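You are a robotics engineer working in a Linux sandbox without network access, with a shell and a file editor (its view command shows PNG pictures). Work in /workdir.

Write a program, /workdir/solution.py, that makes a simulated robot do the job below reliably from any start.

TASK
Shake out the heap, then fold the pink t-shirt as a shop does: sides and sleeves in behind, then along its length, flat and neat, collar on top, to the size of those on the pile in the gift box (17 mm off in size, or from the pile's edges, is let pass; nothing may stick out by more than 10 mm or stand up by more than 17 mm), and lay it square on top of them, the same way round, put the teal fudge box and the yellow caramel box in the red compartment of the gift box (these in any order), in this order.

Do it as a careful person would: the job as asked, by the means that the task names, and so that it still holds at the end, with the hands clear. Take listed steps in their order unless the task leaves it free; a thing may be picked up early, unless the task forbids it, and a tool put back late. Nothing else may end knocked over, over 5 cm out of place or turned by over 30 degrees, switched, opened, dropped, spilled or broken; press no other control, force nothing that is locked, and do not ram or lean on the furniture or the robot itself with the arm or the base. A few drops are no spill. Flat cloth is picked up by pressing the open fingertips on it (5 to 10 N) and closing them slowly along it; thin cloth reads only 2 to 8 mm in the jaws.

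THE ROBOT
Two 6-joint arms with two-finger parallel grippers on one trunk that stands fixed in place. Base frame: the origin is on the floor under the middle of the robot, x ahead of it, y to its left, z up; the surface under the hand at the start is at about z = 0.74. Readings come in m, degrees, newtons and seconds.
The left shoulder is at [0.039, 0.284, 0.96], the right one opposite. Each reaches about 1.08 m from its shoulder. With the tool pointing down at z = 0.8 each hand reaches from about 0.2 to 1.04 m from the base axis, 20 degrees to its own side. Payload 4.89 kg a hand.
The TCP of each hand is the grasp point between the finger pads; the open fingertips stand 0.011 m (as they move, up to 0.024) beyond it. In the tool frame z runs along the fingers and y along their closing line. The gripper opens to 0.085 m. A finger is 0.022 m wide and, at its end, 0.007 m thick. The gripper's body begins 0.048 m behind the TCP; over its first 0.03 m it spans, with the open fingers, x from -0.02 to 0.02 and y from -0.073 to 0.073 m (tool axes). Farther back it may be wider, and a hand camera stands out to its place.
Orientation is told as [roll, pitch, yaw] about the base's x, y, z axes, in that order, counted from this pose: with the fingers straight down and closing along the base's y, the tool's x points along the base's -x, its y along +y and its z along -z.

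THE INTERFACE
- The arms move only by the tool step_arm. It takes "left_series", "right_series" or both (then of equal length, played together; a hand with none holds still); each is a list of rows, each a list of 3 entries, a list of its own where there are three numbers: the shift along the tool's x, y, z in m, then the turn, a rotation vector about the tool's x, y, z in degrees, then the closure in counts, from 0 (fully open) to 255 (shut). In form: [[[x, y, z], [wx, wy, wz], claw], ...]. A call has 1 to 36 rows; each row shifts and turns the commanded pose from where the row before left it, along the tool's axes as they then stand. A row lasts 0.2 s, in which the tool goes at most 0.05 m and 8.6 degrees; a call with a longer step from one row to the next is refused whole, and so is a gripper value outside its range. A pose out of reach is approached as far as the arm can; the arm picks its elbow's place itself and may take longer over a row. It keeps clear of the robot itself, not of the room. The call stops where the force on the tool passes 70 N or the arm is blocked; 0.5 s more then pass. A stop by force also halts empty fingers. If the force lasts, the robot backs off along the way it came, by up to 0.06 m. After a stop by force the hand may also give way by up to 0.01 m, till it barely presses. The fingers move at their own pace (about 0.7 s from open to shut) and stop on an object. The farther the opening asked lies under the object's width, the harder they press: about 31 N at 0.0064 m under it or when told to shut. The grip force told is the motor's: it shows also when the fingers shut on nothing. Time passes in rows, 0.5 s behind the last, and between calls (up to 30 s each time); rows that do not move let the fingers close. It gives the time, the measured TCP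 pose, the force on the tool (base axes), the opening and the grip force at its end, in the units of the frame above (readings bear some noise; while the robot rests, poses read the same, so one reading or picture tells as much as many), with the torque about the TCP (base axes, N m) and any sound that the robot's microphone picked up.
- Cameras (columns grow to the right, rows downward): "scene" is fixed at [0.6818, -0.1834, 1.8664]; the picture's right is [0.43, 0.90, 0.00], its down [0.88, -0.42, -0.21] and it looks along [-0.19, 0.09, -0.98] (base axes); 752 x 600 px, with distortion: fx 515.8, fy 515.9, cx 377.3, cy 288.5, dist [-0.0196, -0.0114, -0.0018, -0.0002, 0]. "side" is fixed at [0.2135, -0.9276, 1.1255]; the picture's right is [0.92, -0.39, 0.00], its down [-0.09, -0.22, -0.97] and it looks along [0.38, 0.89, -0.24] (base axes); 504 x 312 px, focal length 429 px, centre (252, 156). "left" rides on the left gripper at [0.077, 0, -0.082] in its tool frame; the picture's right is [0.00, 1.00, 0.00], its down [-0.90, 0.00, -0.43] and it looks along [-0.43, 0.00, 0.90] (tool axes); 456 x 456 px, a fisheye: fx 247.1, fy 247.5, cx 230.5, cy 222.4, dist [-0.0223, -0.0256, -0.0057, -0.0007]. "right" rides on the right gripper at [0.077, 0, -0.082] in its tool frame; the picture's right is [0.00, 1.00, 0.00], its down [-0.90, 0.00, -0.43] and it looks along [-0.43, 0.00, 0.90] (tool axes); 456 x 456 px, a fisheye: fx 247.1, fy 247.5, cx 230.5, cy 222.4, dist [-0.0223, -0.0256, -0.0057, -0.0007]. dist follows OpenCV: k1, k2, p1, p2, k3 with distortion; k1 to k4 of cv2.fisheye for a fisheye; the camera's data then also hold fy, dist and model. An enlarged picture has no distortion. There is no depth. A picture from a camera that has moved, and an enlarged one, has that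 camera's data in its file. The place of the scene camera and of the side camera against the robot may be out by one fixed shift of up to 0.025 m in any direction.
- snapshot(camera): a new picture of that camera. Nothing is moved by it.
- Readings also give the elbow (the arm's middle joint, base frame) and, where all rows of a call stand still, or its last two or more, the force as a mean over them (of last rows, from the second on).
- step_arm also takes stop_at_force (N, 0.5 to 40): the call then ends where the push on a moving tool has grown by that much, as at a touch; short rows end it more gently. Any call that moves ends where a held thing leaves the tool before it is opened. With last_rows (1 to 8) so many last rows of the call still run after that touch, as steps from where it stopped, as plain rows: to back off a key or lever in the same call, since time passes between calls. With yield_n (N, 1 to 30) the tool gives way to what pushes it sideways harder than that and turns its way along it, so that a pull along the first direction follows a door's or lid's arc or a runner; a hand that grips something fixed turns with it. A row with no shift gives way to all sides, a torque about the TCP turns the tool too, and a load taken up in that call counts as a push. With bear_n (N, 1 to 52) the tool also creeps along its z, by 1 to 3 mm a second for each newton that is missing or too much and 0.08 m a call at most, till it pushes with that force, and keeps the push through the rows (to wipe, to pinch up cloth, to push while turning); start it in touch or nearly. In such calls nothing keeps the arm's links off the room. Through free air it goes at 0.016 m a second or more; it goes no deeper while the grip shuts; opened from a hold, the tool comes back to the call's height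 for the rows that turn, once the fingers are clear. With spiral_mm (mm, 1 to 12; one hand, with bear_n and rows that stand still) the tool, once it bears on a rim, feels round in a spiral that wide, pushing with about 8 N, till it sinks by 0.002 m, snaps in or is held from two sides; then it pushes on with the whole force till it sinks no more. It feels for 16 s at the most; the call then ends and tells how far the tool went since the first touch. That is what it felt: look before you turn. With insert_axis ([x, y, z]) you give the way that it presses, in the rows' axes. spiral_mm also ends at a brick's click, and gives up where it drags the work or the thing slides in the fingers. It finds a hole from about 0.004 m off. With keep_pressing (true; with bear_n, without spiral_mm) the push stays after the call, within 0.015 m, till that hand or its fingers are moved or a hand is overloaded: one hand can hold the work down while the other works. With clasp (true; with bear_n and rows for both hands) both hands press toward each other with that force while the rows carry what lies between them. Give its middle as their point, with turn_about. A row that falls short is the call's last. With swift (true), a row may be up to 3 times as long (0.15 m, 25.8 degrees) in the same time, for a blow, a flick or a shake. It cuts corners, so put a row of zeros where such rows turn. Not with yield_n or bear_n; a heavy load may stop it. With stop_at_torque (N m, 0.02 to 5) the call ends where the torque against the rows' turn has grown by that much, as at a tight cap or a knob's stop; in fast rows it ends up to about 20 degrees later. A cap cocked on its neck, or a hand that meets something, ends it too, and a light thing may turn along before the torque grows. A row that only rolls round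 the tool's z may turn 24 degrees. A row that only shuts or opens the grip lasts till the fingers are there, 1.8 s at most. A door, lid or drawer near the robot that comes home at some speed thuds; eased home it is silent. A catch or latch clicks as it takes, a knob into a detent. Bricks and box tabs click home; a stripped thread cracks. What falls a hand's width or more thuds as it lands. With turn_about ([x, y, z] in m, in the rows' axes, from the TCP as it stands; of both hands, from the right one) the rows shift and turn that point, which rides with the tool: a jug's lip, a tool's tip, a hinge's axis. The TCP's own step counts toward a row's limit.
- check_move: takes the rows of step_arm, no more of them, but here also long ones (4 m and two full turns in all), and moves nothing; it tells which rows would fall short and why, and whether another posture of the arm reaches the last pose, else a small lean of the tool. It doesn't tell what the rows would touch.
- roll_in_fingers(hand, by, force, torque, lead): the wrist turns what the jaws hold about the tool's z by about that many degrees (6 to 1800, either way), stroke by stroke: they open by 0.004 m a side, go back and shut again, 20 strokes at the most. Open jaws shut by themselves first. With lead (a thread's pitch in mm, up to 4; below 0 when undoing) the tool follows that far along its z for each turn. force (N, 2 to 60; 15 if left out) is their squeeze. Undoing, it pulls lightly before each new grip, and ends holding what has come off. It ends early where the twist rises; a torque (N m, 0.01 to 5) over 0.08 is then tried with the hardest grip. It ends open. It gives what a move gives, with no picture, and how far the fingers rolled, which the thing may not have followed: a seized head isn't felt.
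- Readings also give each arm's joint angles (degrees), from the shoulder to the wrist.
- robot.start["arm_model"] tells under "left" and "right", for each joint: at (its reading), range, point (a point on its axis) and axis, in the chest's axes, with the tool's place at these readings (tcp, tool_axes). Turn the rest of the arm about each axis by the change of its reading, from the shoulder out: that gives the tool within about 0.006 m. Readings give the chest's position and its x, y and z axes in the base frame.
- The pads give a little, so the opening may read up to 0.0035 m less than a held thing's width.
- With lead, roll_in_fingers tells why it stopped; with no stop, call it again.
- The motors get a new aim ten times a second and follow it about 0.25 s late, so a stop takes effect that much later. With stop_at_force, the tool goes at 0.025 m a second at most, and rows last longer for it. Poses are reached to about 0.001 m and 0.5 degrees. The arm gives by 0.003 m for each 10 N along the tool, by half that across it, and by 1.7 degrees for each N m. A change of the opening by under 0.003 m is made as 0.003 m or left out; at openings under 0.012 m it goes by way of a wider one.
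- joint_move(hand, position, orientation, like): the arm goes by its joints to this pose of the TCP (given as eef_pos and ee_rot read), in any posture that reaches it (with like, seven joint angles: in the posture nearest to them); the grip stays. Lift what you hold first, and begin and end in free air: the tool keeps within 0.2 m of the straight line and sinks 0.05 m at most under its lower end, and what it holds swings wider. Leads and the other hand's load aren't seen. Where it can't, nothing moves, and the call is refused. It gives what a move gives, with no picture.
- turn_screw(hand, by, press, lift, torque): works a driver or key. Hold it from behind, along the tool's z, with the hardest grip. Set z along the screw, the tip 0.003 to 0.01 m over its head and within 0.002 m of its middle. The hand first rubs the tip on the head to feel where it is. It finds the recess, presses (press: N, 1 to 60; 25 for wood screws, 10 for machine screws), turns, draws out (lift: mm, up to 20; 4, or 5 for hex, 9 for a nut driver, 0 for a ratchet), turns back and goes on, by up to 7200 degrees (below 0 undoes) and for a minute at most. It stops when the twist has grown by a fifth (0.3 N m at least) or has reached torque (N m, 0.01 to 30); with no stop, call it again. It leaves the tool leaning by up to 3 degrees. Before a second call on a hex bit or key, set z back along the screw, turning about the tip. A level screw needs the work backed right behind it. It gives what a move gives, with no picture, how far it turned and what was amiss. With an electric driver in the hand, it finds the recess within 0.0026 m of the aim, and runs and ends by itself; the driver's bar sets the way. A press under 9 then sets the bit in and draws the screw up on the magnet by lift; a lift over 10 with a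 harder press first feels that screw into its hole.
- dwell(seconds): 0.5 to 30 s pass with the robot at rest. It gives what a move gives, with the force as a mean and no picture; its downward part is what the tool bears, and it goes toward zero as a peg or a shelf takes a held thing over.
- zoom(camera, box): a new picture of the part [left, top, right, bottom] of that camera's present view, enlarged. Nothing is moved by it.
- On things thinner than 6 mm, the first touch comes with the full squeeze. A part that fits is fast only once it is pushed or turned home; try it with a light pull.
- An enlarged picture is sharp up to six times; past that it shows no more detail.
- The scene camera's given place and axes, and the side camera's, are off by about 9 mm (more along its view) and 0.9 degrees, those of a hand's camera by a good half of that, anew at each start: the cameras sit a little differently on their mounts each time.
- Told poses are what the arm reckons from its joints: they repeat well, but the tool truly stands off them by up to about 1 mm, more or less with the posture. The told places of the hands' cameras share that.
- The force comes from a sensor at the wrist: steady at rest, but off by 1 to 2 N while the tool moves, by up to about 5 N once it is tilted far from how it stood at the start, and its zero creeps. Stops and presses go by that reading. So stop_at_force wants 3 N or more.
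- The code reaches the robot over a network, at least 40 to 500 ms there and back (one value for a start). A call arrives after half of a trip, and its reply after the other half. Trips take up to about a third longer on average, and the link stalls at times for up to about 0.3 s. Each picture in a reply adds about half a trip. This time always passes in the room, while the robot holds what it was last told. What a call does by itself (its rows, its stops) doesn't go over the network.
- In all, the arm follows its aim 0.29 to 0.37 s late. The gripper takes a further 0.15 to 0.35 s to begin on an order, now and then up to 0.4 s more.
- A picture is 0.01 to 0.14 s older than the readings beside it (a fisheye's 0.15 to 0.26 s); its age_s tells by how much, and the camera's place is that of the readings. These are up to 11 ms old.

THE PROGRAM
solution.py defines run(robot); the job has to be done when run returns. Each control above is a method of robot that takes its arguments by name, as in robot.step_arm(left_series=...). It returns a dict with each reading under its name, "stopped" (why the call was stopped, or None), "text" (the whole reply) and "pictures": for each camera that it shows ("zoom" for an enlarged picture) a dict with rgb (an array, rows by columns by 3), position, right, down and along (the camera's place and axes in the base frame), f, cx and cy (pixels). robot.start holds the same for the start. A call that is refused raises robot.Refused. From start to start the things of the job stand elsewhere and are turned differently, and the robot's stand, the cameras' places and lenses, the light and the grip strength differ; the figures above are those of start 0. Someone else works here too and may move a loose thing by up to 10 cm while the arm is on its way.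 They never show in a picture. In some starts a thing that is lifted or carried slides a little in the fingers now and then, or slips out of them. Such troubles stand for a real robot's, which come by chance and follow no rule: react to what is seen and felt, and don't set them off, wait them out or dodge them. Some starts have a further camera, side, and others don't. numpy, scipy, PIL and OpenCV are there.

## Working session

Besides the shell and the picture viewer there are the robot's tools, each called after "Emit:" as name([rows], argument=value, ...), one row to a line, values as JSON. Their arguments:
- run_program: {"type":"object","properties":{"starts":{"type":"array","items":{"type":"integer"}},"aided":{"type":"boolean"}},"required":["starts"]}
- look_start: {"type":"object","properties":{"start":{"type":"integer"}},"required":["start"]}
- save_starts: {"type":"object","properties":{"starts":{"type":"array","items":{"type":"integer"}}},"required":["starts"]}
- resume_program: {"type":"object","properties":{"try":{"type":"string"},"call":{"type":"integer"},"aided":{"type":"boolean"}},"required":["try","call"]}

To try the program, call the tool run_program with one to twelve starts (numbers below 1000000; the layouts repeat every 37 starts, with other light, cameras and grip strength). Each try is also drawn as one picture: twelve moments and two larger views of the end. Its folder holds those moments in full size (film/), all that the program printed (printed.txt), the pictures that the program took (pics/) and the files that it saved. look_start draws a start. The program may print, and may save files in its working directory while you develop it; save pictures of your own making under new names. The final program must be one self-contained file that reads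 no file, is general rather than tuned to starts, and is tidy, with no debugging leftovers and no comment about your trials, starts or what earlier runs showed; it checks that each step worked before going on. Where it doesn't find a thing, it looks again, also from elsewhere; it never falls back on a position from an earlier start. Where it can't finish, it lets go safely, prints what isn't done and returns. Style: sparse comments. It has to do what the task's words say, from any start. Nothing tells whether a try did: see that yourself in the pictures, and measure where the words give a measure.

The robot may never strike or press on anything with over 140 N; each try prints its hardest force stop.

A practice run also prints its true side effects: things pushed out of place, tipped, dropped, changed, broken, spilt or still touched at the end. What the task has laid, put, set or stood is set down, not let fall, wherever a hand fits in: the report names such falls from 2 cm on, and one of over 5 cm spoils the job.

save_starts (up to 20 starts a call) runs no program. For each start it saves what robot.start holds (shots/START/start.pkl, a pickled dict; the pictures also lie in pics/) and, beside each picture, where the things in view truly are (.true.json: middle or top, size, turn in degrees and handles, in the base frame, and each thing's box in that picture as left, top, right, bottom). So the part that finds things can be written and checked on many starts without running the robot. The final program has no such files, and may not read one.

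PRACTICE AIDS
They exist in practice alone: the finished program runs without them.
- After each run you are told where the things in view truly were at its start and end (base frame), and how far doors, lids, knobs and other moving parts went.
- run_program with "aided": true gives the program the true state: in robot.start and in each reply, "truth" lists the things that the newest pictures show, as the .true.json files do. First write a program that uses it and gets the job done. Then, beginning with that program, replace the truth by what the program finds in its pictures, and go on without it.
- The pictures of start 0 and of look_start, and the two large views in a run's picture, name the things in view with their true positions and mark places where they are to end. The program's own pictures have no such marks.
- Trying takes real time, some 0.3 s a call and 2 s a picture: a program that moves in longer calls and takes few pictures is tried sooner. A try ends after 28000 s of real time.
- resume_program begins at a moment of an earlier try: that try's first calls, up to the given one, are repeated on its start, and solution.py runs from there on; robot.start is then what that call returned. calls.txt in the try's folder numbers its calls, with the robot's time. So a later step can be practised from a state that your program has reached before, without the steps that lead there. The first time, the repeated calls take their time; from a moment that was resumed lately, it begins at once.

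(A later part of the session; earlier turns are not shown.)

View /workdir/dev/v.jpg

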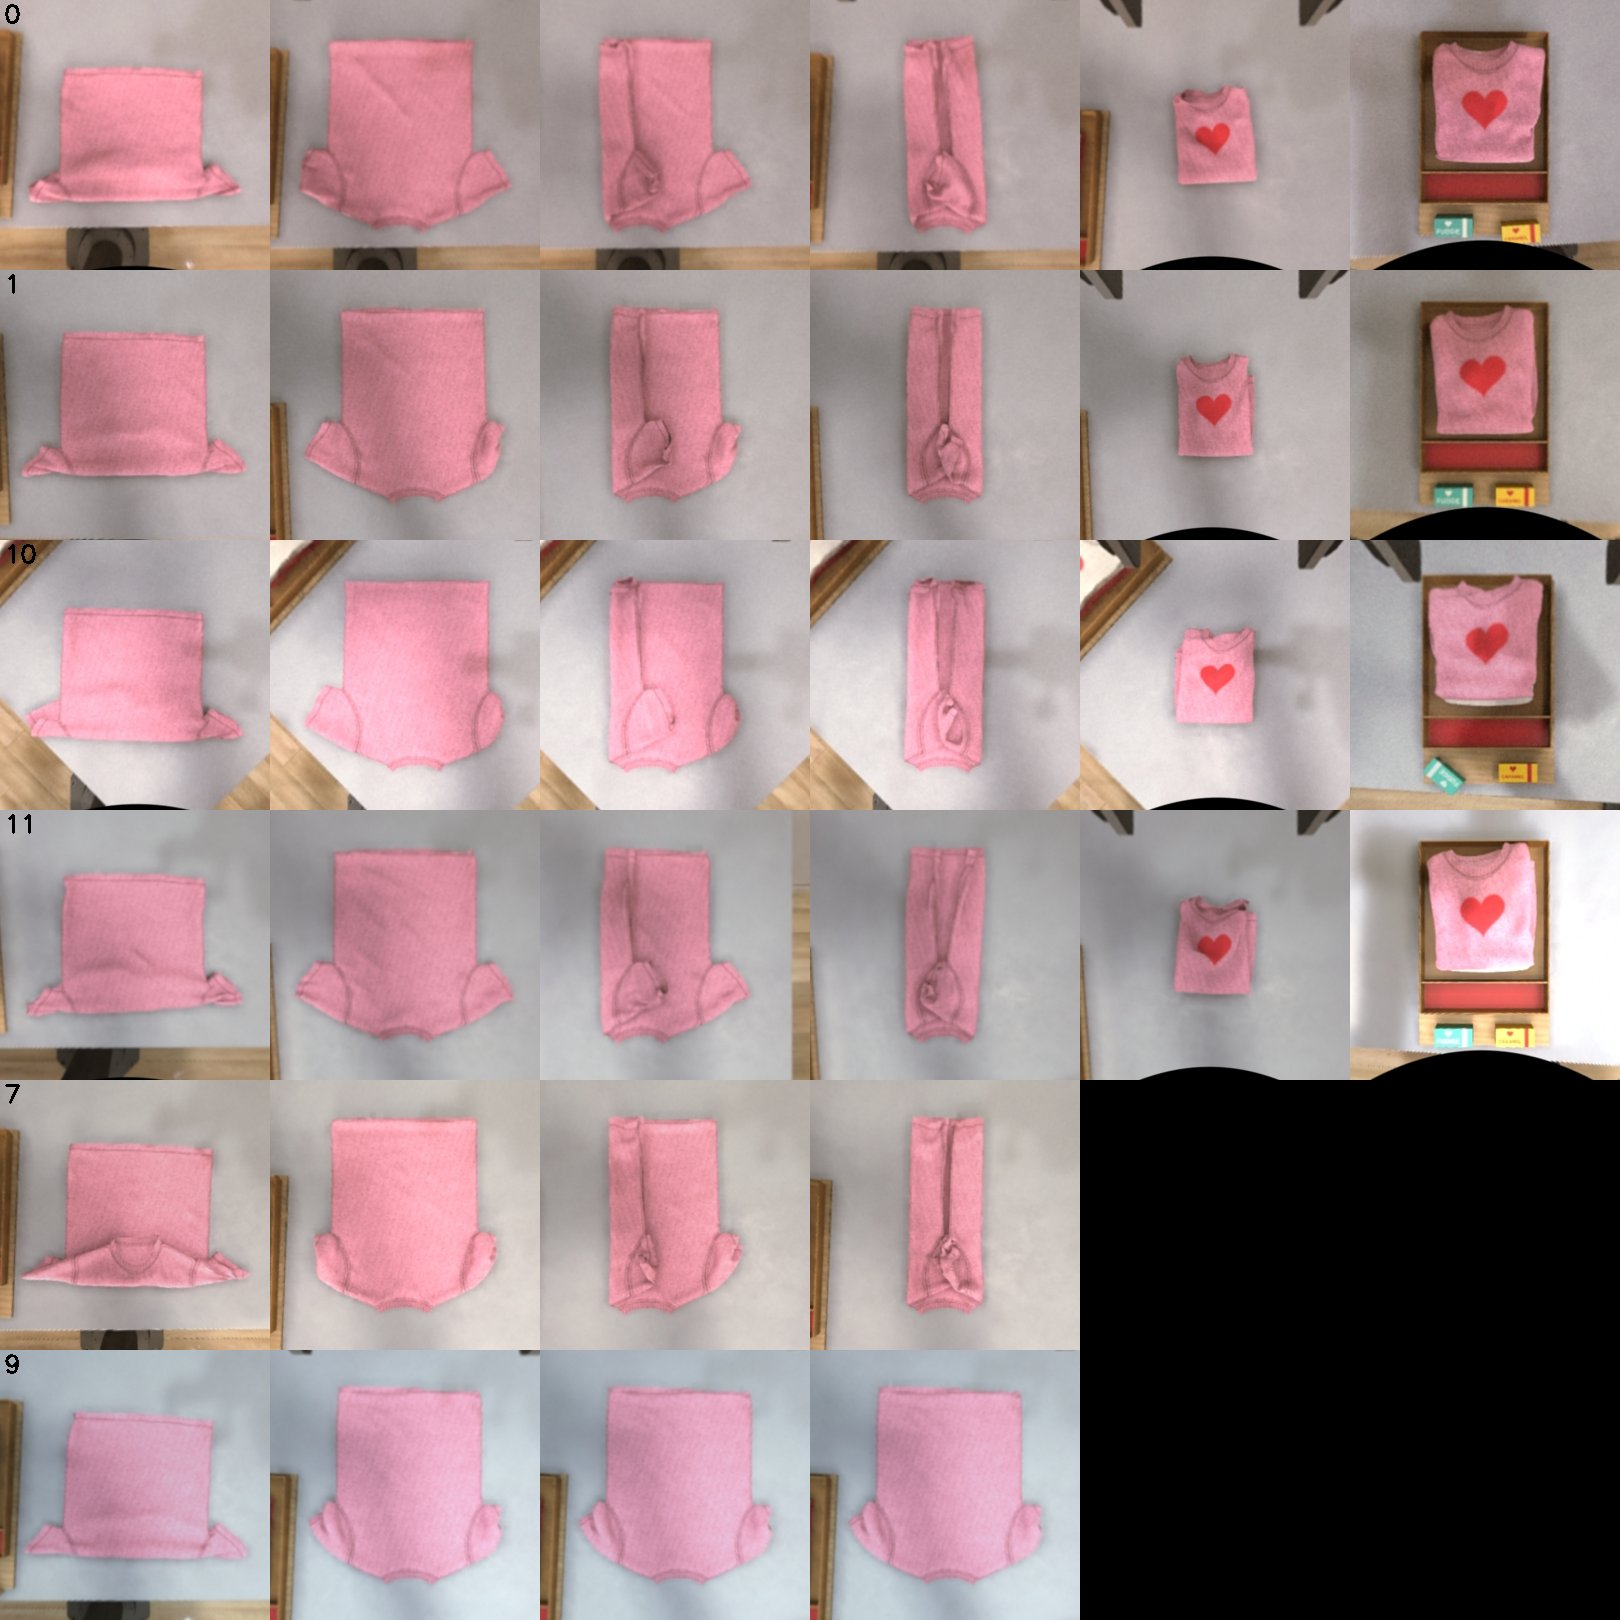

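```bash
cd /workdir && wc -l src/*.py && cat src/50_shirt.py
```

```text
  304 src/10_motion.py
  147 src/20_vision.py
  188 src/30_finding.py
  148 src/40_site.py
  405 src/50_shirt.py
  103 src/60_sweets.py
   17 src/70_run.py
 1312 total


class Folder:
    """Shakes the shirt out, folds it face down on the bench, and lays it on the pile."""

    TRIES = 12
    CUFF_SCORE = -5.0

    def __init__(self, site):
        self.site, self.arms, self.eyes, self.bench = site, site.arms, site.eyes, site.bench
        self.middle = site.heap
        self.next_cuff = None
        self.tries_left = self.TRIES

    @property
    def fussy(self):
        return self.tries_left > self.TRIES // 2

    def work(self):
        steps = (self.take_up, self.shake_by_one_cuff, self.take_second_cuff, self.shake_by_both_cuffs, self.smooth,
                 self.fold_left, self.fold_right, self.fold_length, self.lay_on_pile, self.pat, self.check_pile)
        while True:
            try:
                for step in steps:
                    self.repeat_if_missed(step)
                return
            except Setback as setback:
                self.put_down()
                self.tries_left -= 1
                if not self.tries_left:
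                    raise
                print(f"Shaking the shirt out again: {setback}.")

    @staticmethod
    def repeat_if_missed(step):
        for _ in range(2):
            try:
                return step()
            except Missed:
                pass
        return step()

    def holding(self, hands):
        return all(self.arms.opening(h) > 0.0008 for h in hands)

    def pinch(self, grips, opening=0.04, force=7.0, z=TABLE + 0.003, high=0.08):
        """Presses the open fingertips on the cloth and shuts them; a grip is a place, a yaw and a lean."""
        arms = self.arms

        def above(height):
            return {h: arms.tips_at(h, place, z + height, yaw, lean, opening).after(Pose(claw=claw_for(opening)))
                    for h, (place, yaw, lean) in grips.items()}

        arms.travel(above(high))
        arms.go(in_step([above(0.03), above(0.008), above(0.0)]))
        if any(norm(arms.tips(h)[:2] - grips[h][0]) > 0.012 or arms.tips(h)[2] > z + 0.04 for h in grips):
            self.let_go(grips)
            raise Missed("a hand didn't get to the cloth")
        arms.work_claws(grips, [SHUT], bear_n=force)
        if not self.holding(grips):
            self.let_go(grips)
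            raise Missed("the fingers closed on nothing")

    def carry(self, stages, **options):
        done = self.arms.go(in_step(stages), **options)
        if not self.holding(stages[0]):
            raise Setback("the shirt slipped")
        if not done and "stop_at_force" not in options:
            raise Setback("an arm was stopped")

    def let_go(self, hands, opening=0.04, wipe=(0.0, 0.0)):
        """Opens the fingers and draws them off; with wipe, they first brush the pinched edge down that way."""
        arms, ways = self.arms, {}
        arms.work_claws(hands, [claw_for(opening)])
        for h in hands:
            here = arms.pose(h)
            ends = [here.p + share * np.append(wipe, 0.0) for share in (1, 0.75, 0.5, 0.25)]
            p = next((end for end in ends if norm(arms.reaching(h, end, here.lean)) < 45), here.p)
            back = p - 0.03 * arms.axes(h)[:, 2]
            ways[h] = [Pose(p), Pose(back), Pose(back + 0.045 * UP)]
        arms.go(ways)

    def put_down(self):
        """Lays whatever the hands still hold out on the bench."""
        arms, at = self.arms, self.site.at
        hands = [h for h in HANDS if arms.claw[h] == SHUT]
        held = [h for h in hands if self.holding([h])]
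        if any(arms.position(h)[2] > TABLE + 0.08 or not self.site.on_bench(arms.position(h)) for h in held):
            lifted = {h: Pose(np.append(arms.position(h)[:2], TABLE + 0.5)) for h in held}
            if len(held) == 2:
                half = norm(arms.position("left") - arms.position("right")) / 2
                arms.go(in_step([lifted] + [{h: Pose(at(u, side * half, height)) for h, side in zip(HANDS, (1, -1))}
                                            for u, height in ((0.35, 0.45), (0.1, 0.04))]))
            else:
                (hand, other), side = (HANDS, 1) if held == ["left"] else (HANDS[::-1], -1)
                arms.travel({other: arms.parked(other).after(Pose(claw=0))})
                arms.go({hand: [lifted[hand], Pose(at(0.22, -0.1 * side, 0.55), None, (0, 0)), Pose(at(0.22, 0.2 * side, 0.04))]})
                hands = held
            self.middle = self.bench.at(0.22)
        if hands:
            self.let_go(hands)

    def left_aside(self):
        v = max(0.42, self.bench.of(self.middle)[1] + 0.35)
        return {"left": Pose(self.site.at(0.15, v, 0.3), self.bench.yaw, (0, 0), 0)}

    def see(self, z=TABLE + 0.005, height=0.5):
        """A picture of the shirt from straight above, and its outline."""
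        for _ in range(3):
            view = self.eyes.look("right", self.middle - 0.045 * self.bench.along, height, self.bench.yaw, self.left_aside())
            outline = find_cloth(view, self.middle, 0.45, z=z)
            if outline is None:
                outline = self.eyes.search(lambda seen: find_cloth(seen, *Site.WHOLE_TABLE), "the shirt")
            expected, self.middle = self.middle, (outline.min(0) + outline.max(0)) / 2
            if norm(self.middle - expected) < 0.1:
                break
        return view, outline

    def take_up(self):
        """Takes a cuff in the right hand; failing that, a corner."""
        site, arms, z = self.site, self.arms, TABLE + 0.002
        views, site.heap_views = site.heap_views, []
        sightings = [(view, find_cloth(view, self.middle, 0.3, z=z)) for view in views]
        sightings = [s for s in sightings if s[1] is not None] or [self.see(z, 0.42)]
        score, cuff, side = max((find_cuff(*s, z) for s in sightings), key=lambda found: found[0])
        outline, way = sightings[-1][1], self.next_cuff
        for _ in range(3):
            if way is not None or score < -3 or not self.within_reach(cuff.origin):
                break
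            view = self.eyes.look("right", cuff.at(-0.06), 0.34, cuff.yaw, {"left": arms.parked("left")})
            outline, expected = find_cloth(view, cuff.at(-0.08), 0.35, z=z), cuff
            if outline is None:
                raise Missed("the shirt has gone")
            score, cuff, side = find_cuff(view, outline, z)
            if score >= self.CUFF_SCORE and norm(expected.origin - cuff.origin) < 0.015:
                yaw = arms.yaw_for("right", cuff.origin, cuff.yaw)
                return self.pinch({"right": (cuff.at(-0.024, 0.023 * side), yaw, (0, 0))}, high=0.14)
        arms.travel({"left": arms.parked("left")})
        clear = np.array([p for p in outline[::3] if self.within_reach(p)])
        if len(clear) < 10:
            return self.take_from_box(outline)
        if way is None:
            way = heading(self.bench.yaw + (125 if self.tries_left % 2 else 55))
        self.pinch_tip("right", farthest(clear, way), outline, 0)

    def within_reach(self, place):
        return self.site.on_bench(place) and norm(place - self.arms.base["right"][:2]) < 0.98

    def take_from_box(self, outline):
        pile = self.site.pile
        place = pile.at(*np.clip(pile.of(outline.mean(0)) - 0.06, -0.07, 0.07))
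        yaw = self.arms.arm_bearing("right", place)
        self.pinch({"right": (place, yaw, (0, 0))}, z=PILE_TOP + 0.01, high=0.12)
        self.carry([{"right": Pose(np.append(self.site.pile.at(-0.1, -0.1), PILE_TOP + 0.3))}])

    def pinch_tip(self, hand, tip, outline, turn):
        outward = tip - outline[np.linalg.norm(outline - tip, axis=1) < 0.06].mean(0)
        yaw = self.arms.yaw_for(hand, tip, bearing(outward) + turn)
        self.pinch({hand: (tip - 0.008 * unit(outward), yaw, (0, 0))}, high=0.14)

    def shake_by_one_cuff(self):
        """Shakes the shirt and lays it across the bench, which leaves the other sleeve on top at its far end."""
        at, u = self.site.at, 0.25
        self.next_cuff = None
        top = at(u, 0.03, 0.62)
        way = [Pose(self.arms.position("right") + 0.2 * UP), Pose(top, self.bench.yaw - 90, (0, 0))]
        way += [Pose(top - 0.1 * UP), Pose(top)] * 3 + [Pose(), Pose()]
        self.carry([{"right": pose} for pose in way], step=0.101, turn=14.0)
        self.middle = self.bench.at(u - 0.03)
        self.carry([{"right": Pose(at(*place))} for place in
                    ((u, 0.16, 0.6), (u - 0.01, 0.13, 0.48), (u - 0.06, -0.25, 0.08), (u - 0.06, -0.31, 0.05))])

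    def see_laid(self, z=TABLE + 0.01):
        """The left hand's picture and outline of the shirt, while the right still holds it."""
        view = self.eyes.look("left", self.middle + 0.14 * self.bench.left - 0.04 * self.bench.along, 0.4, self.bench.yaw)
        outline = find_cloth(view, self.middle, 0.4, z=z)
        if outline is None:
            raise Setback("the shirt isn't where it was laid")
        return view, outline, z

    def take_second_cuff(self, any_corner=True):
        arms, (view, outline, z) = self.arms, self.see_laid()
        held = arms.position("right")[:2]
        away = np.linalg.norm(outline - held, axis=1)
        score, cuff, _ = find_cuff(view, outline, z)
        if score >= self.CUFF_SCORE and norm(cuff.origin - held) > 0.38:
            top = np.sign(cuff.left @ (cuff.origin - held))
            self.pinch({"left": (cuff.at(-0.008, 0.012 * top), arms.yaw_for("left", cuff.origin, cuff.yaw + 180), (0, 0))})
        elif any_corner and away.max() > 0.4:
            self.pinch_tip("left", outline[np.argmax(away)], outline, 180)
        else:
            raise Setback("its other cuff isn't to be seen")

    def spread(self, u, height, half):
        v = min(half, 0.235)
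        return {h: Pose(self.site.at(u, across, height), self.bench.yaw - 90, (0, 0)) for h, across in zip(HANDS, (v, v - 2 * half))}

    def shake_by_both_cuffs(self):
        """Shakes the shirt, stretched between the hands, and lays it down with its hem away from the robot."""
        arms, u, end = self.arms, 0.22, self.site.shoulder_line
        for again in (True, True, False):
            half = min(0.205, norm(arms.position("left") - arms.position("right")) / 2)
            self.carry([{h: Pose(arms.position(h) + 0.15 * UP) for h in HANDS}, self.spread(u, 0.47, half)], step=0.06)
            self.carry([self.spread(u, 0.47, 0.275)], stop_at_force=3)
            half = norm(arms.position("left") - arms.position("right")) / 2 - 0.006
            self.carry([self.spread(u, height, half) for height in (0.39, 0.49, 0.39, 0.49, 0.49)], step=0.11)
            self.carry([self.spread(end + du, height, half) for du, height in ((0.4, 0.42), (0.38, 0.36), (0.06, 0.06), (0.0, 0.03))])
            self.middle = self.bench.at(end + 0.17)
            self.let_go(["left"])
            if open_hem(self.see_laid()[1], self.bench):
                return self.let_go(["right"])
            if again:
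                self.repeat_if_missed(lambda: self.take_second_cuff(False))
        raise Setback("it doesn't hang by both cuffs")

    def smooth(self):
        """Lifts the shirt by its hem and draws it out to its full length, which unrolls the shoulders and sleeves."""
        hem = open_hem(self.see()[1], self.bench)
        if hem is None:
            raise Setback("its hem doesn't lie open")
        half = hem.width / 2 - 0.018
        self.pinch({h: (hem.at(-0.015, side * half), hem.yaw - 90, (0, 0)) for h, side in zip(HANDS, (1, -1))})

        def holding(frame, u, height):
            return {h: self.arms.tips_at(h, frame.at(u, side * (half + 0.001)), TABLE + height, frame.yaw - 90)
                    for h, side in zip(HANDS, (1, -1))}

        u, end = self.site.shoulder_line, self.site.hem_line
        if self.site.overhang:
            way = [(u + 0.1, 0.2), (u + 0.04, 0.39), (-0.11, 0.43), (-0.11, 0.43), (-0.08, 0.37), (0.3, 0.035)]
        else:
            way = [(u + 0.085, 0.2), (u - 0.025, 0.27), (u - 0.025, 0.27), (u + 0.275, 0.035)]
        self.middle = self.bench.at(end - 0.2)
        self.carry([holding(hem, -0.02, 0.04)] + [holding(self.bench, *place) for place in way + [(end - 0.015, 0.03), (end, 0.008)]])
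        self.let_go(HANDS, wipe=0.03 * self.bench.along)

    def see_body(self, width, z=TABLE + 0.005):
        """Checks that the shirt lies face down, at full length and about that wide."""
        view, outline = self.see(z)
        face_up = print_area(view, outline, TABLE) > 0.0025
        self.next_cuff = None if width < 0.2 else self.bench.left if face_up else -self.bench.left
        if face_up:
            raise Setback("it lies face up")
        body = body_of(outline, self.bench)
        if body is None or abs(body.length - SHIRT_LENGTH) > 0.025 or abs(body.width - width) > 0.025:
            raise Setback("it doesn't lie flat")
        return body, outline

    def fold_left(self):
        self.eyes.true_height("right", self.middle, TABLE + 0.004, 0.3, self.bench.yaw, self.left_aside())
        body, outline = self.see_body(0.32)
        if self.fussy and lopsided(outline, body) > 0.02:
            raise Setback("a shoulder or sleeve is rolled up")
        self.fold_side(body, outline, 1)

    def fold_right(self):
        self.fold_side(*self.see_body(0.155 + self.site.pile.width / 2), -1)

    taper, back = (0.0, -0.010), 0.0

    def fold_side(self, body, outline, side):
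        """Lays a side and its sleeve over the back, a little farther at the shoulder, which spreads when it is lifted."""
        out, opening = side * body.left, 0.03
        hem_hand, cuff_hand = HANDS[::side]
        u, v = body.of(outline).T

        def arc(place, extra, steep, land):
            width, level = self.site.pile.width + extra, np.clip(body.of(place)[0], -0.3, -0.05)
            line = width / 2 if side > 0 else width - v[np.abs(u - level) < 0.02].max()
            reach, t = (place - body.origin) @ out - line, np.linspace(0, 1, 9)[:, None]
            radius = reach - opening / 2 * np.minimum(1, 3 * t)
            return np.c_[place + (radius * np.cos(np.pi * t) - reach) * out,
                         TABLE + steep * radius * np.sin(np.pi * t) + 0.004 + (land - 0.004) * t]

        corner, cuff = farthest(outline, body.along + out), farthest(outline, out)
        for from_hem, from_cuff in sorted(product((0.022, 0.04, 0.06, 0.08), (0.02, 0.04, 0.06)), key=sum):
            arcs = {hem_hand: arc(corner - 0.011 * out - from_hem * body.along, self.taper[0], 1.0, 0.008),
                    cuff_hand: arc(cuff - from_cuff * out, self.taper[1], 0.8, 0.01 if side > 0 else 0.02)}
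            grips = self.fold_grips(arcs, body.yaw)
            if grips:
                break
        else:
            raise Setback("the arms can't both get at it")
        self.pinch({h: (arcs[h][0, :2], *grips[h]) for h in HANDS}, opening)
        self.carry([{h: self.arms.tips_at(h, arcs[h][k], arcs[h][k, 2], *grips[h]) for h in HANDS} for k in range(1, 9)], step=0.04)
        if self.back:
            h = cuff_hand
            self.carry([{h: self.arms.tips_at(h, arcs[h][8, :2] + share * self.back * out, TABLE + height, *grips[h])}
                        for share, height in ((0.2, 0.028), (0.5, 0.034), (0.8, 0.025), (1.0, 0.011))], step=0.04)
            self.let_go([cuff_hand], 0.035)
            self.let_go([hem_hand], 0.035, -0.025 * out)
        else:
            self.let_go(HANDS, 0.035, -0.025 * out)
        self.middle = self.middle - 0.07 * out

    def fold_grips(self, arcs, yaw):
        """For two hands' arcs, the least turned and leaned grips with which the arms reach and keep apart."""
        arms, choices = self.arms, {}
        for h, arc in arcs.items():
            choices[h] = []
            for turn in (0, 15, -15, 30, -30, 45, -45):
                for way in (yaw + turn, yaw + turn + 180):
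                    way = arms.yaw_for(h, arc[0], way)
                    for tilt in (0, 12, -12, 24, -24, 33, -33, 40, -40):
                        lean = tilt * heading(way)
                        places = [fingertips_at(p, p[2], way, lean) for p in (arc[0], arc[0] + 0.08 * UP, arc[4], arc[8] + 0.08 * UP)]
                        off = abs(way - arms.arm_bearing(h, arc[0]))
                        if off < 150 and all(arms.fits(h, p, lean) for p in places):
                            bodies = [arms.body(h, p, orientation(way, lean)) for p in places]
                            choices[h].append((turn ** 2 + tilt ** 2 + off, way, lean, bodies))
        pairs = sorted(((a, b) for a in choices["left"] for b in choices["right"]), key=lambda ab: ab[0][0] + ab[1][0])
        for margin in (0.045, 0.025):
            for pair in pairs:
                if all(apart(a, b) > margin for a, b in zip(pair[0][3], pair[1][3])):
                    return {h: choice[1:3] for h, choice in zip(HANDS, pair)}
        return None

    def pair(self, frame, u, z, half):
        """Both hands side by side, leaning apart, their fingertips either side of a frame's middle line."""
        return {h: self.arms.tips_at(h, frame.at(u, side * half), z, frame.yaw - 90 * side, -15 * side * frame.left)
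                for h, side in zip(HANDS, (1, -1))}

    def pinch_across(self, grip, half, opening, z):
        self.pinch({h: (grip.at(0, side * half), grip.yaw - 90 * side, -15 * side * grip.left)
                    for h, side in zip(HANDS, (1, -1))}, opening, 10.0, z)

    def fold_length(self):
        """Lays the collar's half over the hem's, first drawing the strip nearer where the reach asks for it."""
        outline = self.see_body(self.site.pile.width - 0.008, TABLE + 0.008)[1]
        strip = squared(outline, self.bench)
        if self.fussy and sticking_out(outline, strip) > 0.014:
            raise Setback("something sticks out of the folded sides")
        half, inset = 0.068, 0.034
        grip = Frame(strip.at(inset - strip.length / 2), strip.yaw)
        self.pinch_across(grip, half, 0.04, TABLE + 0.006)
        radius = self.site.pile.length - inset + self.length_gain
        pull = np.clip(1.3 * (norm(grip.at(2 * radius) - self.arms.base["left"][:2]) - 0.93), 0, 0.14)
        way = [(-0.005, 0.02), (-pull, 0.02)] if pull > 0.02 else []
        crease = radius + (way[-1][0] if way else 0)
        for t in np.linspace(0.1, 1, 10):
            way.append((crease - (radius - 0.025 * min(1, 2 * t)) * np.cos(np.pi * t),
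                        0.008 + 0.02 * t + 0.75 * (radius - 0.025) * np.sin(np.pi * t)))
        self.middle = grip.at(crease + 0.11)
        self.carry([self.pair(grip, u, TABLE + height, half + 0.001) for u, height in way], step=0.04)
        self.let_go(HANDS, 0.035, 0.04 * strip.along)

    length_gain = 0.0

    def see_bundle(self, view, outline, frame, z):
        """Checks that the shirt lies print up, folded to the pile's size."""
        pile, bundle = self.site.pile, squared(outline, frame)
        allowed = 0.013 if self.fussy else 0.025
        if print_area(view, outline, z) < 0.0015 or sticking_out(outline, bundle) > allowed:
            raise Setback("it isn't folded neatly")
        if max(abs(bundle.length - pile.length), abs(bundle.width - pile.width)) > allowed + 0.002:
            raise Setback("it isn't folded to size")
        return bundle

    def lay_on_pile(self):
        self.site.measure_pile()
        z = TABLE + 0.018
        view, outline = self.see(z, 0.42)
        self.move_bundle(self.see_bundle(view, outline, self.bench, z), TABLE)

    def move_bundle(self, bundle, z=TABLE):
        """Lifts the folded shirt by its fold, lets its collar down on the pile's far end, and lays it back from there."""
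        pile, half = self.site.pile, 0.064
        grip = Frame(bundle.at(0.017 - bundle.length / 2), bundle.yaw)
        self.pinch_across(grip, half, 0.05, z + 0.006)
        hanging = pile.length - 0.03
        self.middle = bundle.origin
        self.carry([self.pair(grip, 0.03, z + 0.07, half), self.pair(grip, 0.15, z + 0.21, half),
                    self.pair(grip, 0.17, PILE_TOP + hanging + 0.04, half)])
        self.middle = pile.origin
        start, end = pile.length / 2 + 0.008, 0.026 - pile.length / 2
        way = [(start, hanging + 0.04)] + [(start, hanging + 0.02)] * 3
        self.carry([self.pair(pile, u, PILE_TOP + height, half) for u, height in way], step=0.035)
        way = ((start - 0.015, hanging), (start - 0.065, hanging - 0.025), (end + 0.025, 0.05), (end, 0.015))
        self.carry([self.pair(pile, u, PILE_TOP + height, half) for u, height in way], step=0.03)
        self.let_go(HANDS, 0.045)

    def pat(self):
        """Pats the shirt flat with the left hand's open fingertips, from the fold to the shoulders."""
        arms, pile, way = self.arms, self.site.pile, []
        yaw = arms.yaw_for("left", pile.origin, pile.yaw, 180)
        for row, (u, depth) in enumerate(((-0.095, 0.007), (-0.03, 0.009), (0.005, 0.011), (0.04, 0.011), (0.072, 0.01))):
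            for v in (0.023, -0.023)[::1 if row % 2 else -1]:
                high, low = (arms.tips_at("left", pile.at(u, v), PILE_TOP + z, yaw, (0, 0), 0.085) for z in (0.05, depth))
                if norm(low.lean) < 35:
                    way += [high, high, low, low, high]
        if way:
            arms.travel({"left": way[0].after(Pose(claw=0)), "right": arms.parked("right")})
            arms.go({"left": way})

    def check_pile(self):
        """Checks the shirt against the pile's edges."""
        z, view = PILE_TOP + 0.016, self.site.follow_box()
        pile, outline = self.site.pile, find_cloth(view, self.site.pile.origin, 0.3, z=z)
        if outline is None:
            raise Setback("it isn't on the pile")
        bundle = self.see_bundle(view, outline, pile, z)
        u, v = pile.of(outline).T
        off = np.array([u.max(), -u.min(), v.max(), -v.min()]) - np.repeat([pile.length, pile.width], 2) / 2
        if off.max() > 0.010 or off.min() < -0.015 or abs(bundle.yaw - pile.yaw) > 4:
            raise Setback("it doesn't lie square on the pile")
```

```bash
cd /workdir && cat src/40_site.py src/70_run.py && cat dev/end.py dev/var.py dev/spy.py dev/bund.py
```

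```text
class Eyes:
    """The hand cameras, with how far each sits off its told place."""

    LOOKOUTS = (((0.58, 0.24, 0), (0.62, -0.33, 0)), ((0.8, 0.3, -20), (0.8, -0.3, 20)),
                ((0.45, 0.45, 30), (0.45, -0.5, -40)), ((0.55, 0.1, -60), (0.7, -0.55, 90)))

    def __init__(self, arms):
        self.arms = arms
        self.offset = {h: np.zeros(3) for h in HANDS}

    def view(self, hand):
        view = View(self.arms.robot.snapshot(camera=hand)["pictures"][hand])
        view.position += self.arms.axes(hand) @ self.offset[hand]
        return view

    def over(self, hand, place, height, yaw):
        """The pose that holds a camera at a height above a place, or as near to it as the arm gets upright."""
        base = self.arms.base[hand][:2]
        tool = np.asarray(place[:2]) + 0.077 * heading(yaw)
        tool = base + unit(tool - base) * np.clip(norm(tool - base), 0.3, 0.84)
        return Pose(np.append(tool, TABLE + height - 0.082), self.arms.yaw_for(hand, tool, yaw), (0, 0), 0)

    def look(self, hand, place, height, yaw, others=None):
        self.arms.travel({hand: self.over(hand, place, height, yaw), **(others or {})}, settle=1)
        return self.view(hand)

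    def look_round(self):
        """Yields both hands' pictures of the table, from one pair of places after another."""
        for places in self.LOOKOUTS:
            self.arms.travel({h: Pose((x, y, TABLE + 0.42), yaw, (0, 0), 0) for h, (x, y, yaw) in zip(HANDS, places)}, 1)
            yield [self.view(h) for h in HANDS]

    def search(self, finder, name):
        found = first_found(finder(view) for views in self.look_round() for view in views)
        if found is None:
            raise Setback(f"{name} is nowhere to be seen")
        return found

    def true_up(self, places, heights):
        """Sees the same things from one spot with each hand turned both ways: half their shift is the camera's error."""
        arms, views = self.arms, {h: [] for h in places}
        away = {h: p[:2] - arms.base[h][:2] for h, p in places.items()}
        spots = {h: arms.base[h][:2] + unit(d) * np.clip(norm(d), 0.42, 0.8) for h, d in away.items()}
        for turn in (-90, 90):
            arms.travel({h: self.over(h, spot, heights[h], arms.arm_bearing(h, spot) + turn) for h, spot in spots.items()}, 1)
            for h in places:
                views[h].append(self.view(h))
        for h, (first, second) in views.items():
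            shift = shift_between(first, second, places[h], 0.17, places[h][2])
            if shift is not None and norm(shift) < 0.04:
                half = np.append(shift / 2, 0.0)
                self.offset[h] -= arms.axes(h).T @ half
                first.position += half
                second.position -= half
        return views

    def true_height(self, hand, place, z, half, yaw, others):
        """Sees a flat thing from either side: its shift tells how far the camera's height is off."""
        first, second = (self.look(hand, place + side * 0.12 * perp(heading(yaw)), 0.42, yaw, others) for side in (1, -1))
        shift, base = shift_between(first, second, place, half, z), (second.position - first.position)[:2]
        if shift is not None and norm(base) > 0.1:
            error = (first.position[2] - z) * (1 / (1 - shift @ base / norm(base) ** 2) - 1)
            self.offset[hand] += self.arms.axes(hand).T @ (np.clip(error, -0.025, 0.025) * UP)


class Site:
    """Where the pile and the compartment are, and the bench: the clear stretch of table to their right."""

    WHOLE_TABLE = ((0.7, 0.0), (0.6, 0.85), 0.003)

    def __init__(self, arms):
        self.arms, self.eyes = arms, Eyes(arms)
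        box = cloth = None
        for views in self.eyes.look_round():
            box = box or first_found(find_box(view, *self.WHOLE_TABLE) for view in views)
            cloth = first_found(find_cloth(view, *self.WHOLE_TABLE) for view in views[::-1])
            if box and cloth is not None:
                break
        else:
            raise Setback("the gift box or the shirt is nowhere to be seen")
        self.pile, self.compartment = box
        head_on = abs(self.pile.yaw) < 20
        self.edge = find_table_edge(views[1], self.pile) or Frame(self.pile.at(-0.275), 0.0 if head_on else self.pile.yaw)
        self.overhang = head_on and self.edge.origin[0] > 0.29
        self.shoulder_line = 0.07 if self.overhang else -0.1 if head_on else -0.07
        self.bench = self.choose_bench([0] if head_on else range(-50, 51, 5))
        ends = np.arange(0.405, 0.431 if self.overhang else self.shoulder_line + 0.531, 0.005)
        self.hem_line = max([ends[0]] + [u for u in ends if self.stretch(self.bench, u) < 1.03])
        self.heap = cloth.mean(0)
        places = {"left": np.append(self.pile.at(-0.03), PILE_TOP), "right": np.append(self.heap, TABLE + 0.01)}
        self.heap_views = self.eyes.true_up(places, {"left": 0.42, "right": 0.38})["right"]
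        self.eyes.true_height("left", self.pile.origin, PILE_TOP, 0.085, self.pile.yaw, {"right": arms.parked("right")})

    def stretch(self, bench, u):
        """The farthest that an arm has to reach to fold a shirt with its hem at u."""
        places = {"left": ((0, 0.143), (-0.02, 0.015), (-0.29, -0.225)), "right": ((0, -0.143), (-0.29, 0.225))}
        return max(norm(bench.at(u + du, v) - self.arms.base[h][:2]) for h in HANDS for du, v in places[h])

    def choose_bench(self, turns):
        """The frame, from collar to hem, in which the flat shirt fits beside the box and both arms reach it best."""
        edge, choices = self.edge, []
        shape = np.array([(u, side * v) for u, v in ((0, 0.09), (0.1, 0.25), (0.16, 0.22), (0.45, 0.17)) for side in (1, -1)])
        swept = np.vstack([shape, (self.shoulder_line, 0.25)])
        for turn in turns:
            u, v = Frame((0, 0), turn).at(shape[:, :1], shape[:, 1:]).T
            for depth in np.arange(0.012, 0.3, 0.01) if np.ptp(v) < 0.565 else ():
                bench = Frame(edge.at(depth - u.min()), edge.yaw + turn)
                overlap = self.pile.of(bench.at(swept[:, :1], swept[:, 1:]))[:, 1].max() + 0.153
                bench = Frame(bench.origin - overlap / (edge.left @ self.pile.left) * edge.left, bench.yaw)
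                near = max(0.0, 0.31 - bench.at(self.shoulder_line)[0])
                choices.append((max(self.stretch(bench, 0.42), 0.975) + 0.001 * abs(bench.yaw) + 0.1 * depth + 2 * near, bench))
        return min(choices, key=lambda choice: choice[0])[1]

    def at(self, u, v, height):
        return np.append(self.bench.at(u, v), TABLE + height)

    def view_box(self, u, v):
        return self.eyes.look("left", self.pile.at(u, v), 0.42, self.pile.yaw, {"right": self.arms.parked("right")})

    def measure_pile(self):
        for v in (0.0, 0.0, 0.06):
            box = find_box(self.view_box(-0.05, v), self.pile.origin, 0.32)
            box = box or self.eyes.search(lambda view: find_box(view, *self.WHOLE_TABLE), "the pile")
            moved = norm(box[0].origin - self.pile.origin)
            self.pile, self.compartment = box
            if moved < 0.04:
                return

    def follow_box(self, u=-0.05):
        """Finds the box again by its compartment, now that the pile is covered; gives the picture."""
        for v in (0.0, 0.06, -0.06):
            view = self.view_box(u, v)
            floor = refind_compartment(view, self.compartment)
            if floor is not None:
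                if norm(floor.origin - self.compartment.origin) > 0.006:
                    place = floor.at(*self.compartment.of(self.pile.origin))
                    self.pile, self.compartment = Frame(place, floor.yaw - 90, self.pile.length, self.pile.width), floor
                return view
        raise Setback("the compartment is nowhere to be seen")

    def on_board(self, place, margin=0.0):
        along, across = self.compartment.of(place)
        return abs(along) < 0.135 + margin and abs(across + 0.104) < 0.21 + margin

    def on_bench(self, place):
        return not self.on_board(place, 0.05) and self.edge.of(place)[0] > 0.02


def run(robot):
    arms = Arms(robot)
    undone = ["folding the shirt and laying it on the pile", "packing the teal fudge box", "packing the yellow caramel box"]
    try:
        site = Site(arms)
        site.measure_pile()
        Folder(site).work()
        undone.pop(0)
        packer = Packer(site)
        for colour in ("teal", "yellow"):
            packer.pack(colour)
            undone.pop(0)
    except (Setback, robot.Refused) as setback:
        print(f"Stopped, as {setback}. Not done: {', '.join(undone)}.")
    arms.travel({h: arms.parked(h).after(Pose(claw=0)) for h in HANDS})
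def report(tag):
    T=G.robot.th('pink'); P=G.robot.th('white'); F=Frame(P['centre'],P['yaw']+90)
    LOG('RESULT',tag,'top',T['top_z'],'corners',(1000*F.of(T['corners'])).round().astype(int).tolist(),'z',[round(1000*c[2])-794 for c in T['corners']],'hem',(1000*F.of(T['own_corners'][:2])).round().astype(int).tolist(),'neck',(1000*F.of(T['neck'])).round())
def _edges(s,view,o,frame,z):
    if frame is not G.site.pile: return
    u,v=frame.of(o).T
    LOG('EDGES',(1000*(np.array([u.max(),-u.min(),v.max(),-v.min()])-np.repeat([frame.length,frame.width],2)/2)).round())
    extra(np.append(frame.origin,0.8),0.2,('side',))
    if G.robot.T: report('')
wrapm(Folder,'see_bundle',before=_edges)
wrapm(Folder,'pat',before=lambda s: G.robot.T and report('laid'))
class Late(Exception): pass
def _late(s):
    if time.time()-G.robot.t0>G.V.get('wall',1e9): raise Late
wrapm(Folder,'take_up',before=_late)
def main(robot):
    idx=which(robot.start['pictures']['scene']); G.V=V={**VAR.get('all',{}),**VAR.get(idx,{})}; LOG('VAR',idx,V)
    for k,x in V.items(): setattr(Folder,k,x)
    if not V.get('sweets'): Packer.pack=lambda *a: None
    _run(robot)
B=dict(back=0.08)
VAR={'all':dict(wall=1500,sweets=1),8:B,12:B,6:B,9:B,3:B,13:B}

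import pickle, traceback
_run=run
class G: views={}; last=None; robot=None; site=None; V={}
def wrapm(cls,name,after=None,before=None):
    f=getattr(cls,name)
    def g(s,*a,**k):
        if before: before(s,*a,**k)
        r=f(s,*a,**k)
        if after: after(s,r,*a,**k)
        return r
    g.__name__=name; setattr(cls,name,g)
def fr(f): return None if f is None else f'({f.origin[0]:.4f},{f.origin[1]:.4f}) yaw {f.yaw:.1f} size {f.length:.4f} x {f.width:.4f}'
def _gap(A,ways,**kw):
    still={h:(A.position(h),A.axes(h)) for h in HANDS}
    g=min(A.gap({**still,**t}) for t,_ in A.path({h:w if isinstance(w,list) else [w] for h,w in ways.items()},0.05,15.0))
    if g<0.02: LOG('  gap',round(g,3))
wrapm(Arms,'go',before=_gap)
def _view(s,v,h):
    G.last=v; G.views[G.robot.n]=dict(v.__dict__)
wrapm(Eyes,'view',_view)
def plan(c,half,z,yaw): cv2.imwrite(f'plan_{G.robot.n:03d}.png',G.last.plan(Grid(c,half,0.001,yaw),z)[:,:,::-1])
def extra(p,half,cams=('side',)):
    for name in cams:
        c=G.robot.start['pictures'].get(name)
        if not c: continue
        v=View(c); u=v.project(p); r=half*c['f']/norm(p-v.position); H,Wd=v.rgb.shape[:2]; ry=r*(0.6 if name=='side' else 0.9)
        box=[int(x) for x in (max(0,u[0]-r),max(0,u[1]-ry),min(Wd,u[0]+r),min(H,u[1]+ry))]
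        if box[2]-box[0]>30 and box[3]-box[1]>30:
            cv2.imwrite(f'{name}_{G.robot.n:03d}.png',G.robot.zoom(camera=name,box=box)['pictures']['zoom']['rgb'][:,:,::-1])
wrapm(Eyes,'true_height',lambda s,r,h,*a: LOG('HEIGHT',h,s.offset[h].round(4)))
def _site(s,r,a): G.site=s; LOG('SITE',{h:o.round(4) for h,o in s.eyes.offset.items()},'bench',fr(s.bench),'edge',fr(s.edge)); LOG('STYLE',s.overhang,round(s.shoulder_line,3),round(s.hem_line,3),'bench',s.bench.origin.round(3),round(s.bench.yaw))
wrapm(Site,'__init__',_site)
wrapm(Site,'measure_pile',lambda s,r: LOG('PILE',fr(s.pile),'| COMP',fr(s.compartment)))
def _follow(s,r,*a): LOG('FOLLOW',fr(s.pile),'| COMP',fr(s.compartment)); plan(s.pile.at(-0.06),0.24,PILE_TOP+0.018,s.pile.yaw)
wrapm(Site,'follow_box',_follow)
def _see(s,r,z=0.745,h=0):
    plan(s.middle,0.3,z,s.bench.yaw); q=s.bench.of(r[1]); LOG('SEEN',q.min(0).round(3),q.max(0).round(3),'body',fr(b:=body_of(r[1],s.bench)),b and 'lop %.3f'%lopsided(r[1],b))
wrapm(Folder,'see',_see)
wrapm(Folder,'fold_grips',lambda s,r,*a: LOG('GRIPS',r and {h:(round(y),l.round()) for h,(y,l) in r.items()}))
def _bundle(s,view,o,frame,z):
    b=squared(o,frame); LOG('BUNDLE',fr(b),'out %.4f print %.4f'%(sticking_out(o,b),print_area(view,o,z)),'vs pile',G.site.pile.of(b.origin).round(4),round(b.yaw-G.site.pile.yaw,1))
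wrapm(Folder,'see_bundle',before=_bundle)
for _n in 'take_up shake_by_one_cuff take_second_cuff shake_by_both_cuffs smooth fold_left fold_right fold_length lay_on_pile pat check_pile take_from_box put_down'.split():
    wrapm(Folder,_n,before=lambda s,*a,_n=_n: LOG('STEP',_n,'call',G.robot.n))
wrapm(Folder,'see_laid',lambda s,r,*a: plan(s.middle+0.05*s.bench.left,0.3,0.75,s.bench.yaw))
wrapm(Packer,'move',before=lambda s,h,l,p,*a: LOG('MOVE',h,p.round(3),a))
def _locate(s,r,c):
    T=G.robot.T and G.robot.th(c); LOG('LID',c,r[0],fr(r[1]),*(['err',(1000*r[1].of(T['centre'][:2])).round(1),round(wrap(r[1].yaw-T['yaw'],180),1)] if T else []))
wrapm(Packer,'locate',_locate)
_fc=find_cuff
def find_cuff(*a):
    r=_fc(*a); LOG('CUFF %.1f'%r[0],fr(r[1]),r[2]); return r
_si=Setback.__init__
def _init(s,*a): _si(s,*a); LOG('SETBACK',type(s).__name__,*a)
Setback.__init__=_init
def main(robot): _run(robot)
def run(robot):
    G.robot=robot=Spy(robot)
    try: main(robot)
    except Exception:
        LOG(traceback.format_exc())
        if type(robot.r).__name__=='Fake': raise
    finally: pickle.dump(G.views,open('views.pkl','wb'))
"""bund.py RUN [max]: strip, bundle (and pile) crops for each fold"""
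import sys,glob,re,cv2,numpy as np
cells=[]
for d in sorted(sum((glob.glob(f'/workdir/runs/{r}_start*') if '_' not in r else [f'/workdir/runs/{r}'] for r in sys.argv[1:]),[])):
    t=open(d+'/log.txt').read(); n=0; step=''; seq=[]
    for l in t.split('\n'):
        m=re.match(r'\[(\d+)\]',l)
        if m: n=int(m[1])
        if l.startswith('STEP'): step=l.split()[1]
        if l.startswith('SEEN') and step=='fold_length': seq=[n]
        if l.startswith('BUNDLE'):
            if step=='lay_on_pile': seq=seq[:1]+[n]; cells.append([d,seq,l])
            else: cells[-1][1].append(n)
ims=[]
for d,seq,l in cells:
    row=[]
    for k,n in enumerate(seq):
        im=cv2.imread(f'{d}/plan_{n:03d}.png')
        row.append(cv2.resize(im[70:530,180:420],(136,260),interpolation=cv2.INTER_AREA) if k==0 else im[170:430,190:410] if k==1 else im[50:310,125:355])
    if len(row)<3: row.append(np.zeros((260,230,3),np.uint8))
    row=np.hstack(row[:3]); cv2.putText(row,d.split('start')[1],(2,16),0,0.55,(0,0,0),2); ims.append(row)
ims+=[np.zeros_like(ims[0])]*(-len(ims)%3)
cv2.imwrite('/workdir/dev/v.jpg',np.vstack([np.hstack(ims[i:i+3]) for i in range(0,len(ims),3)]),[1,88])
```

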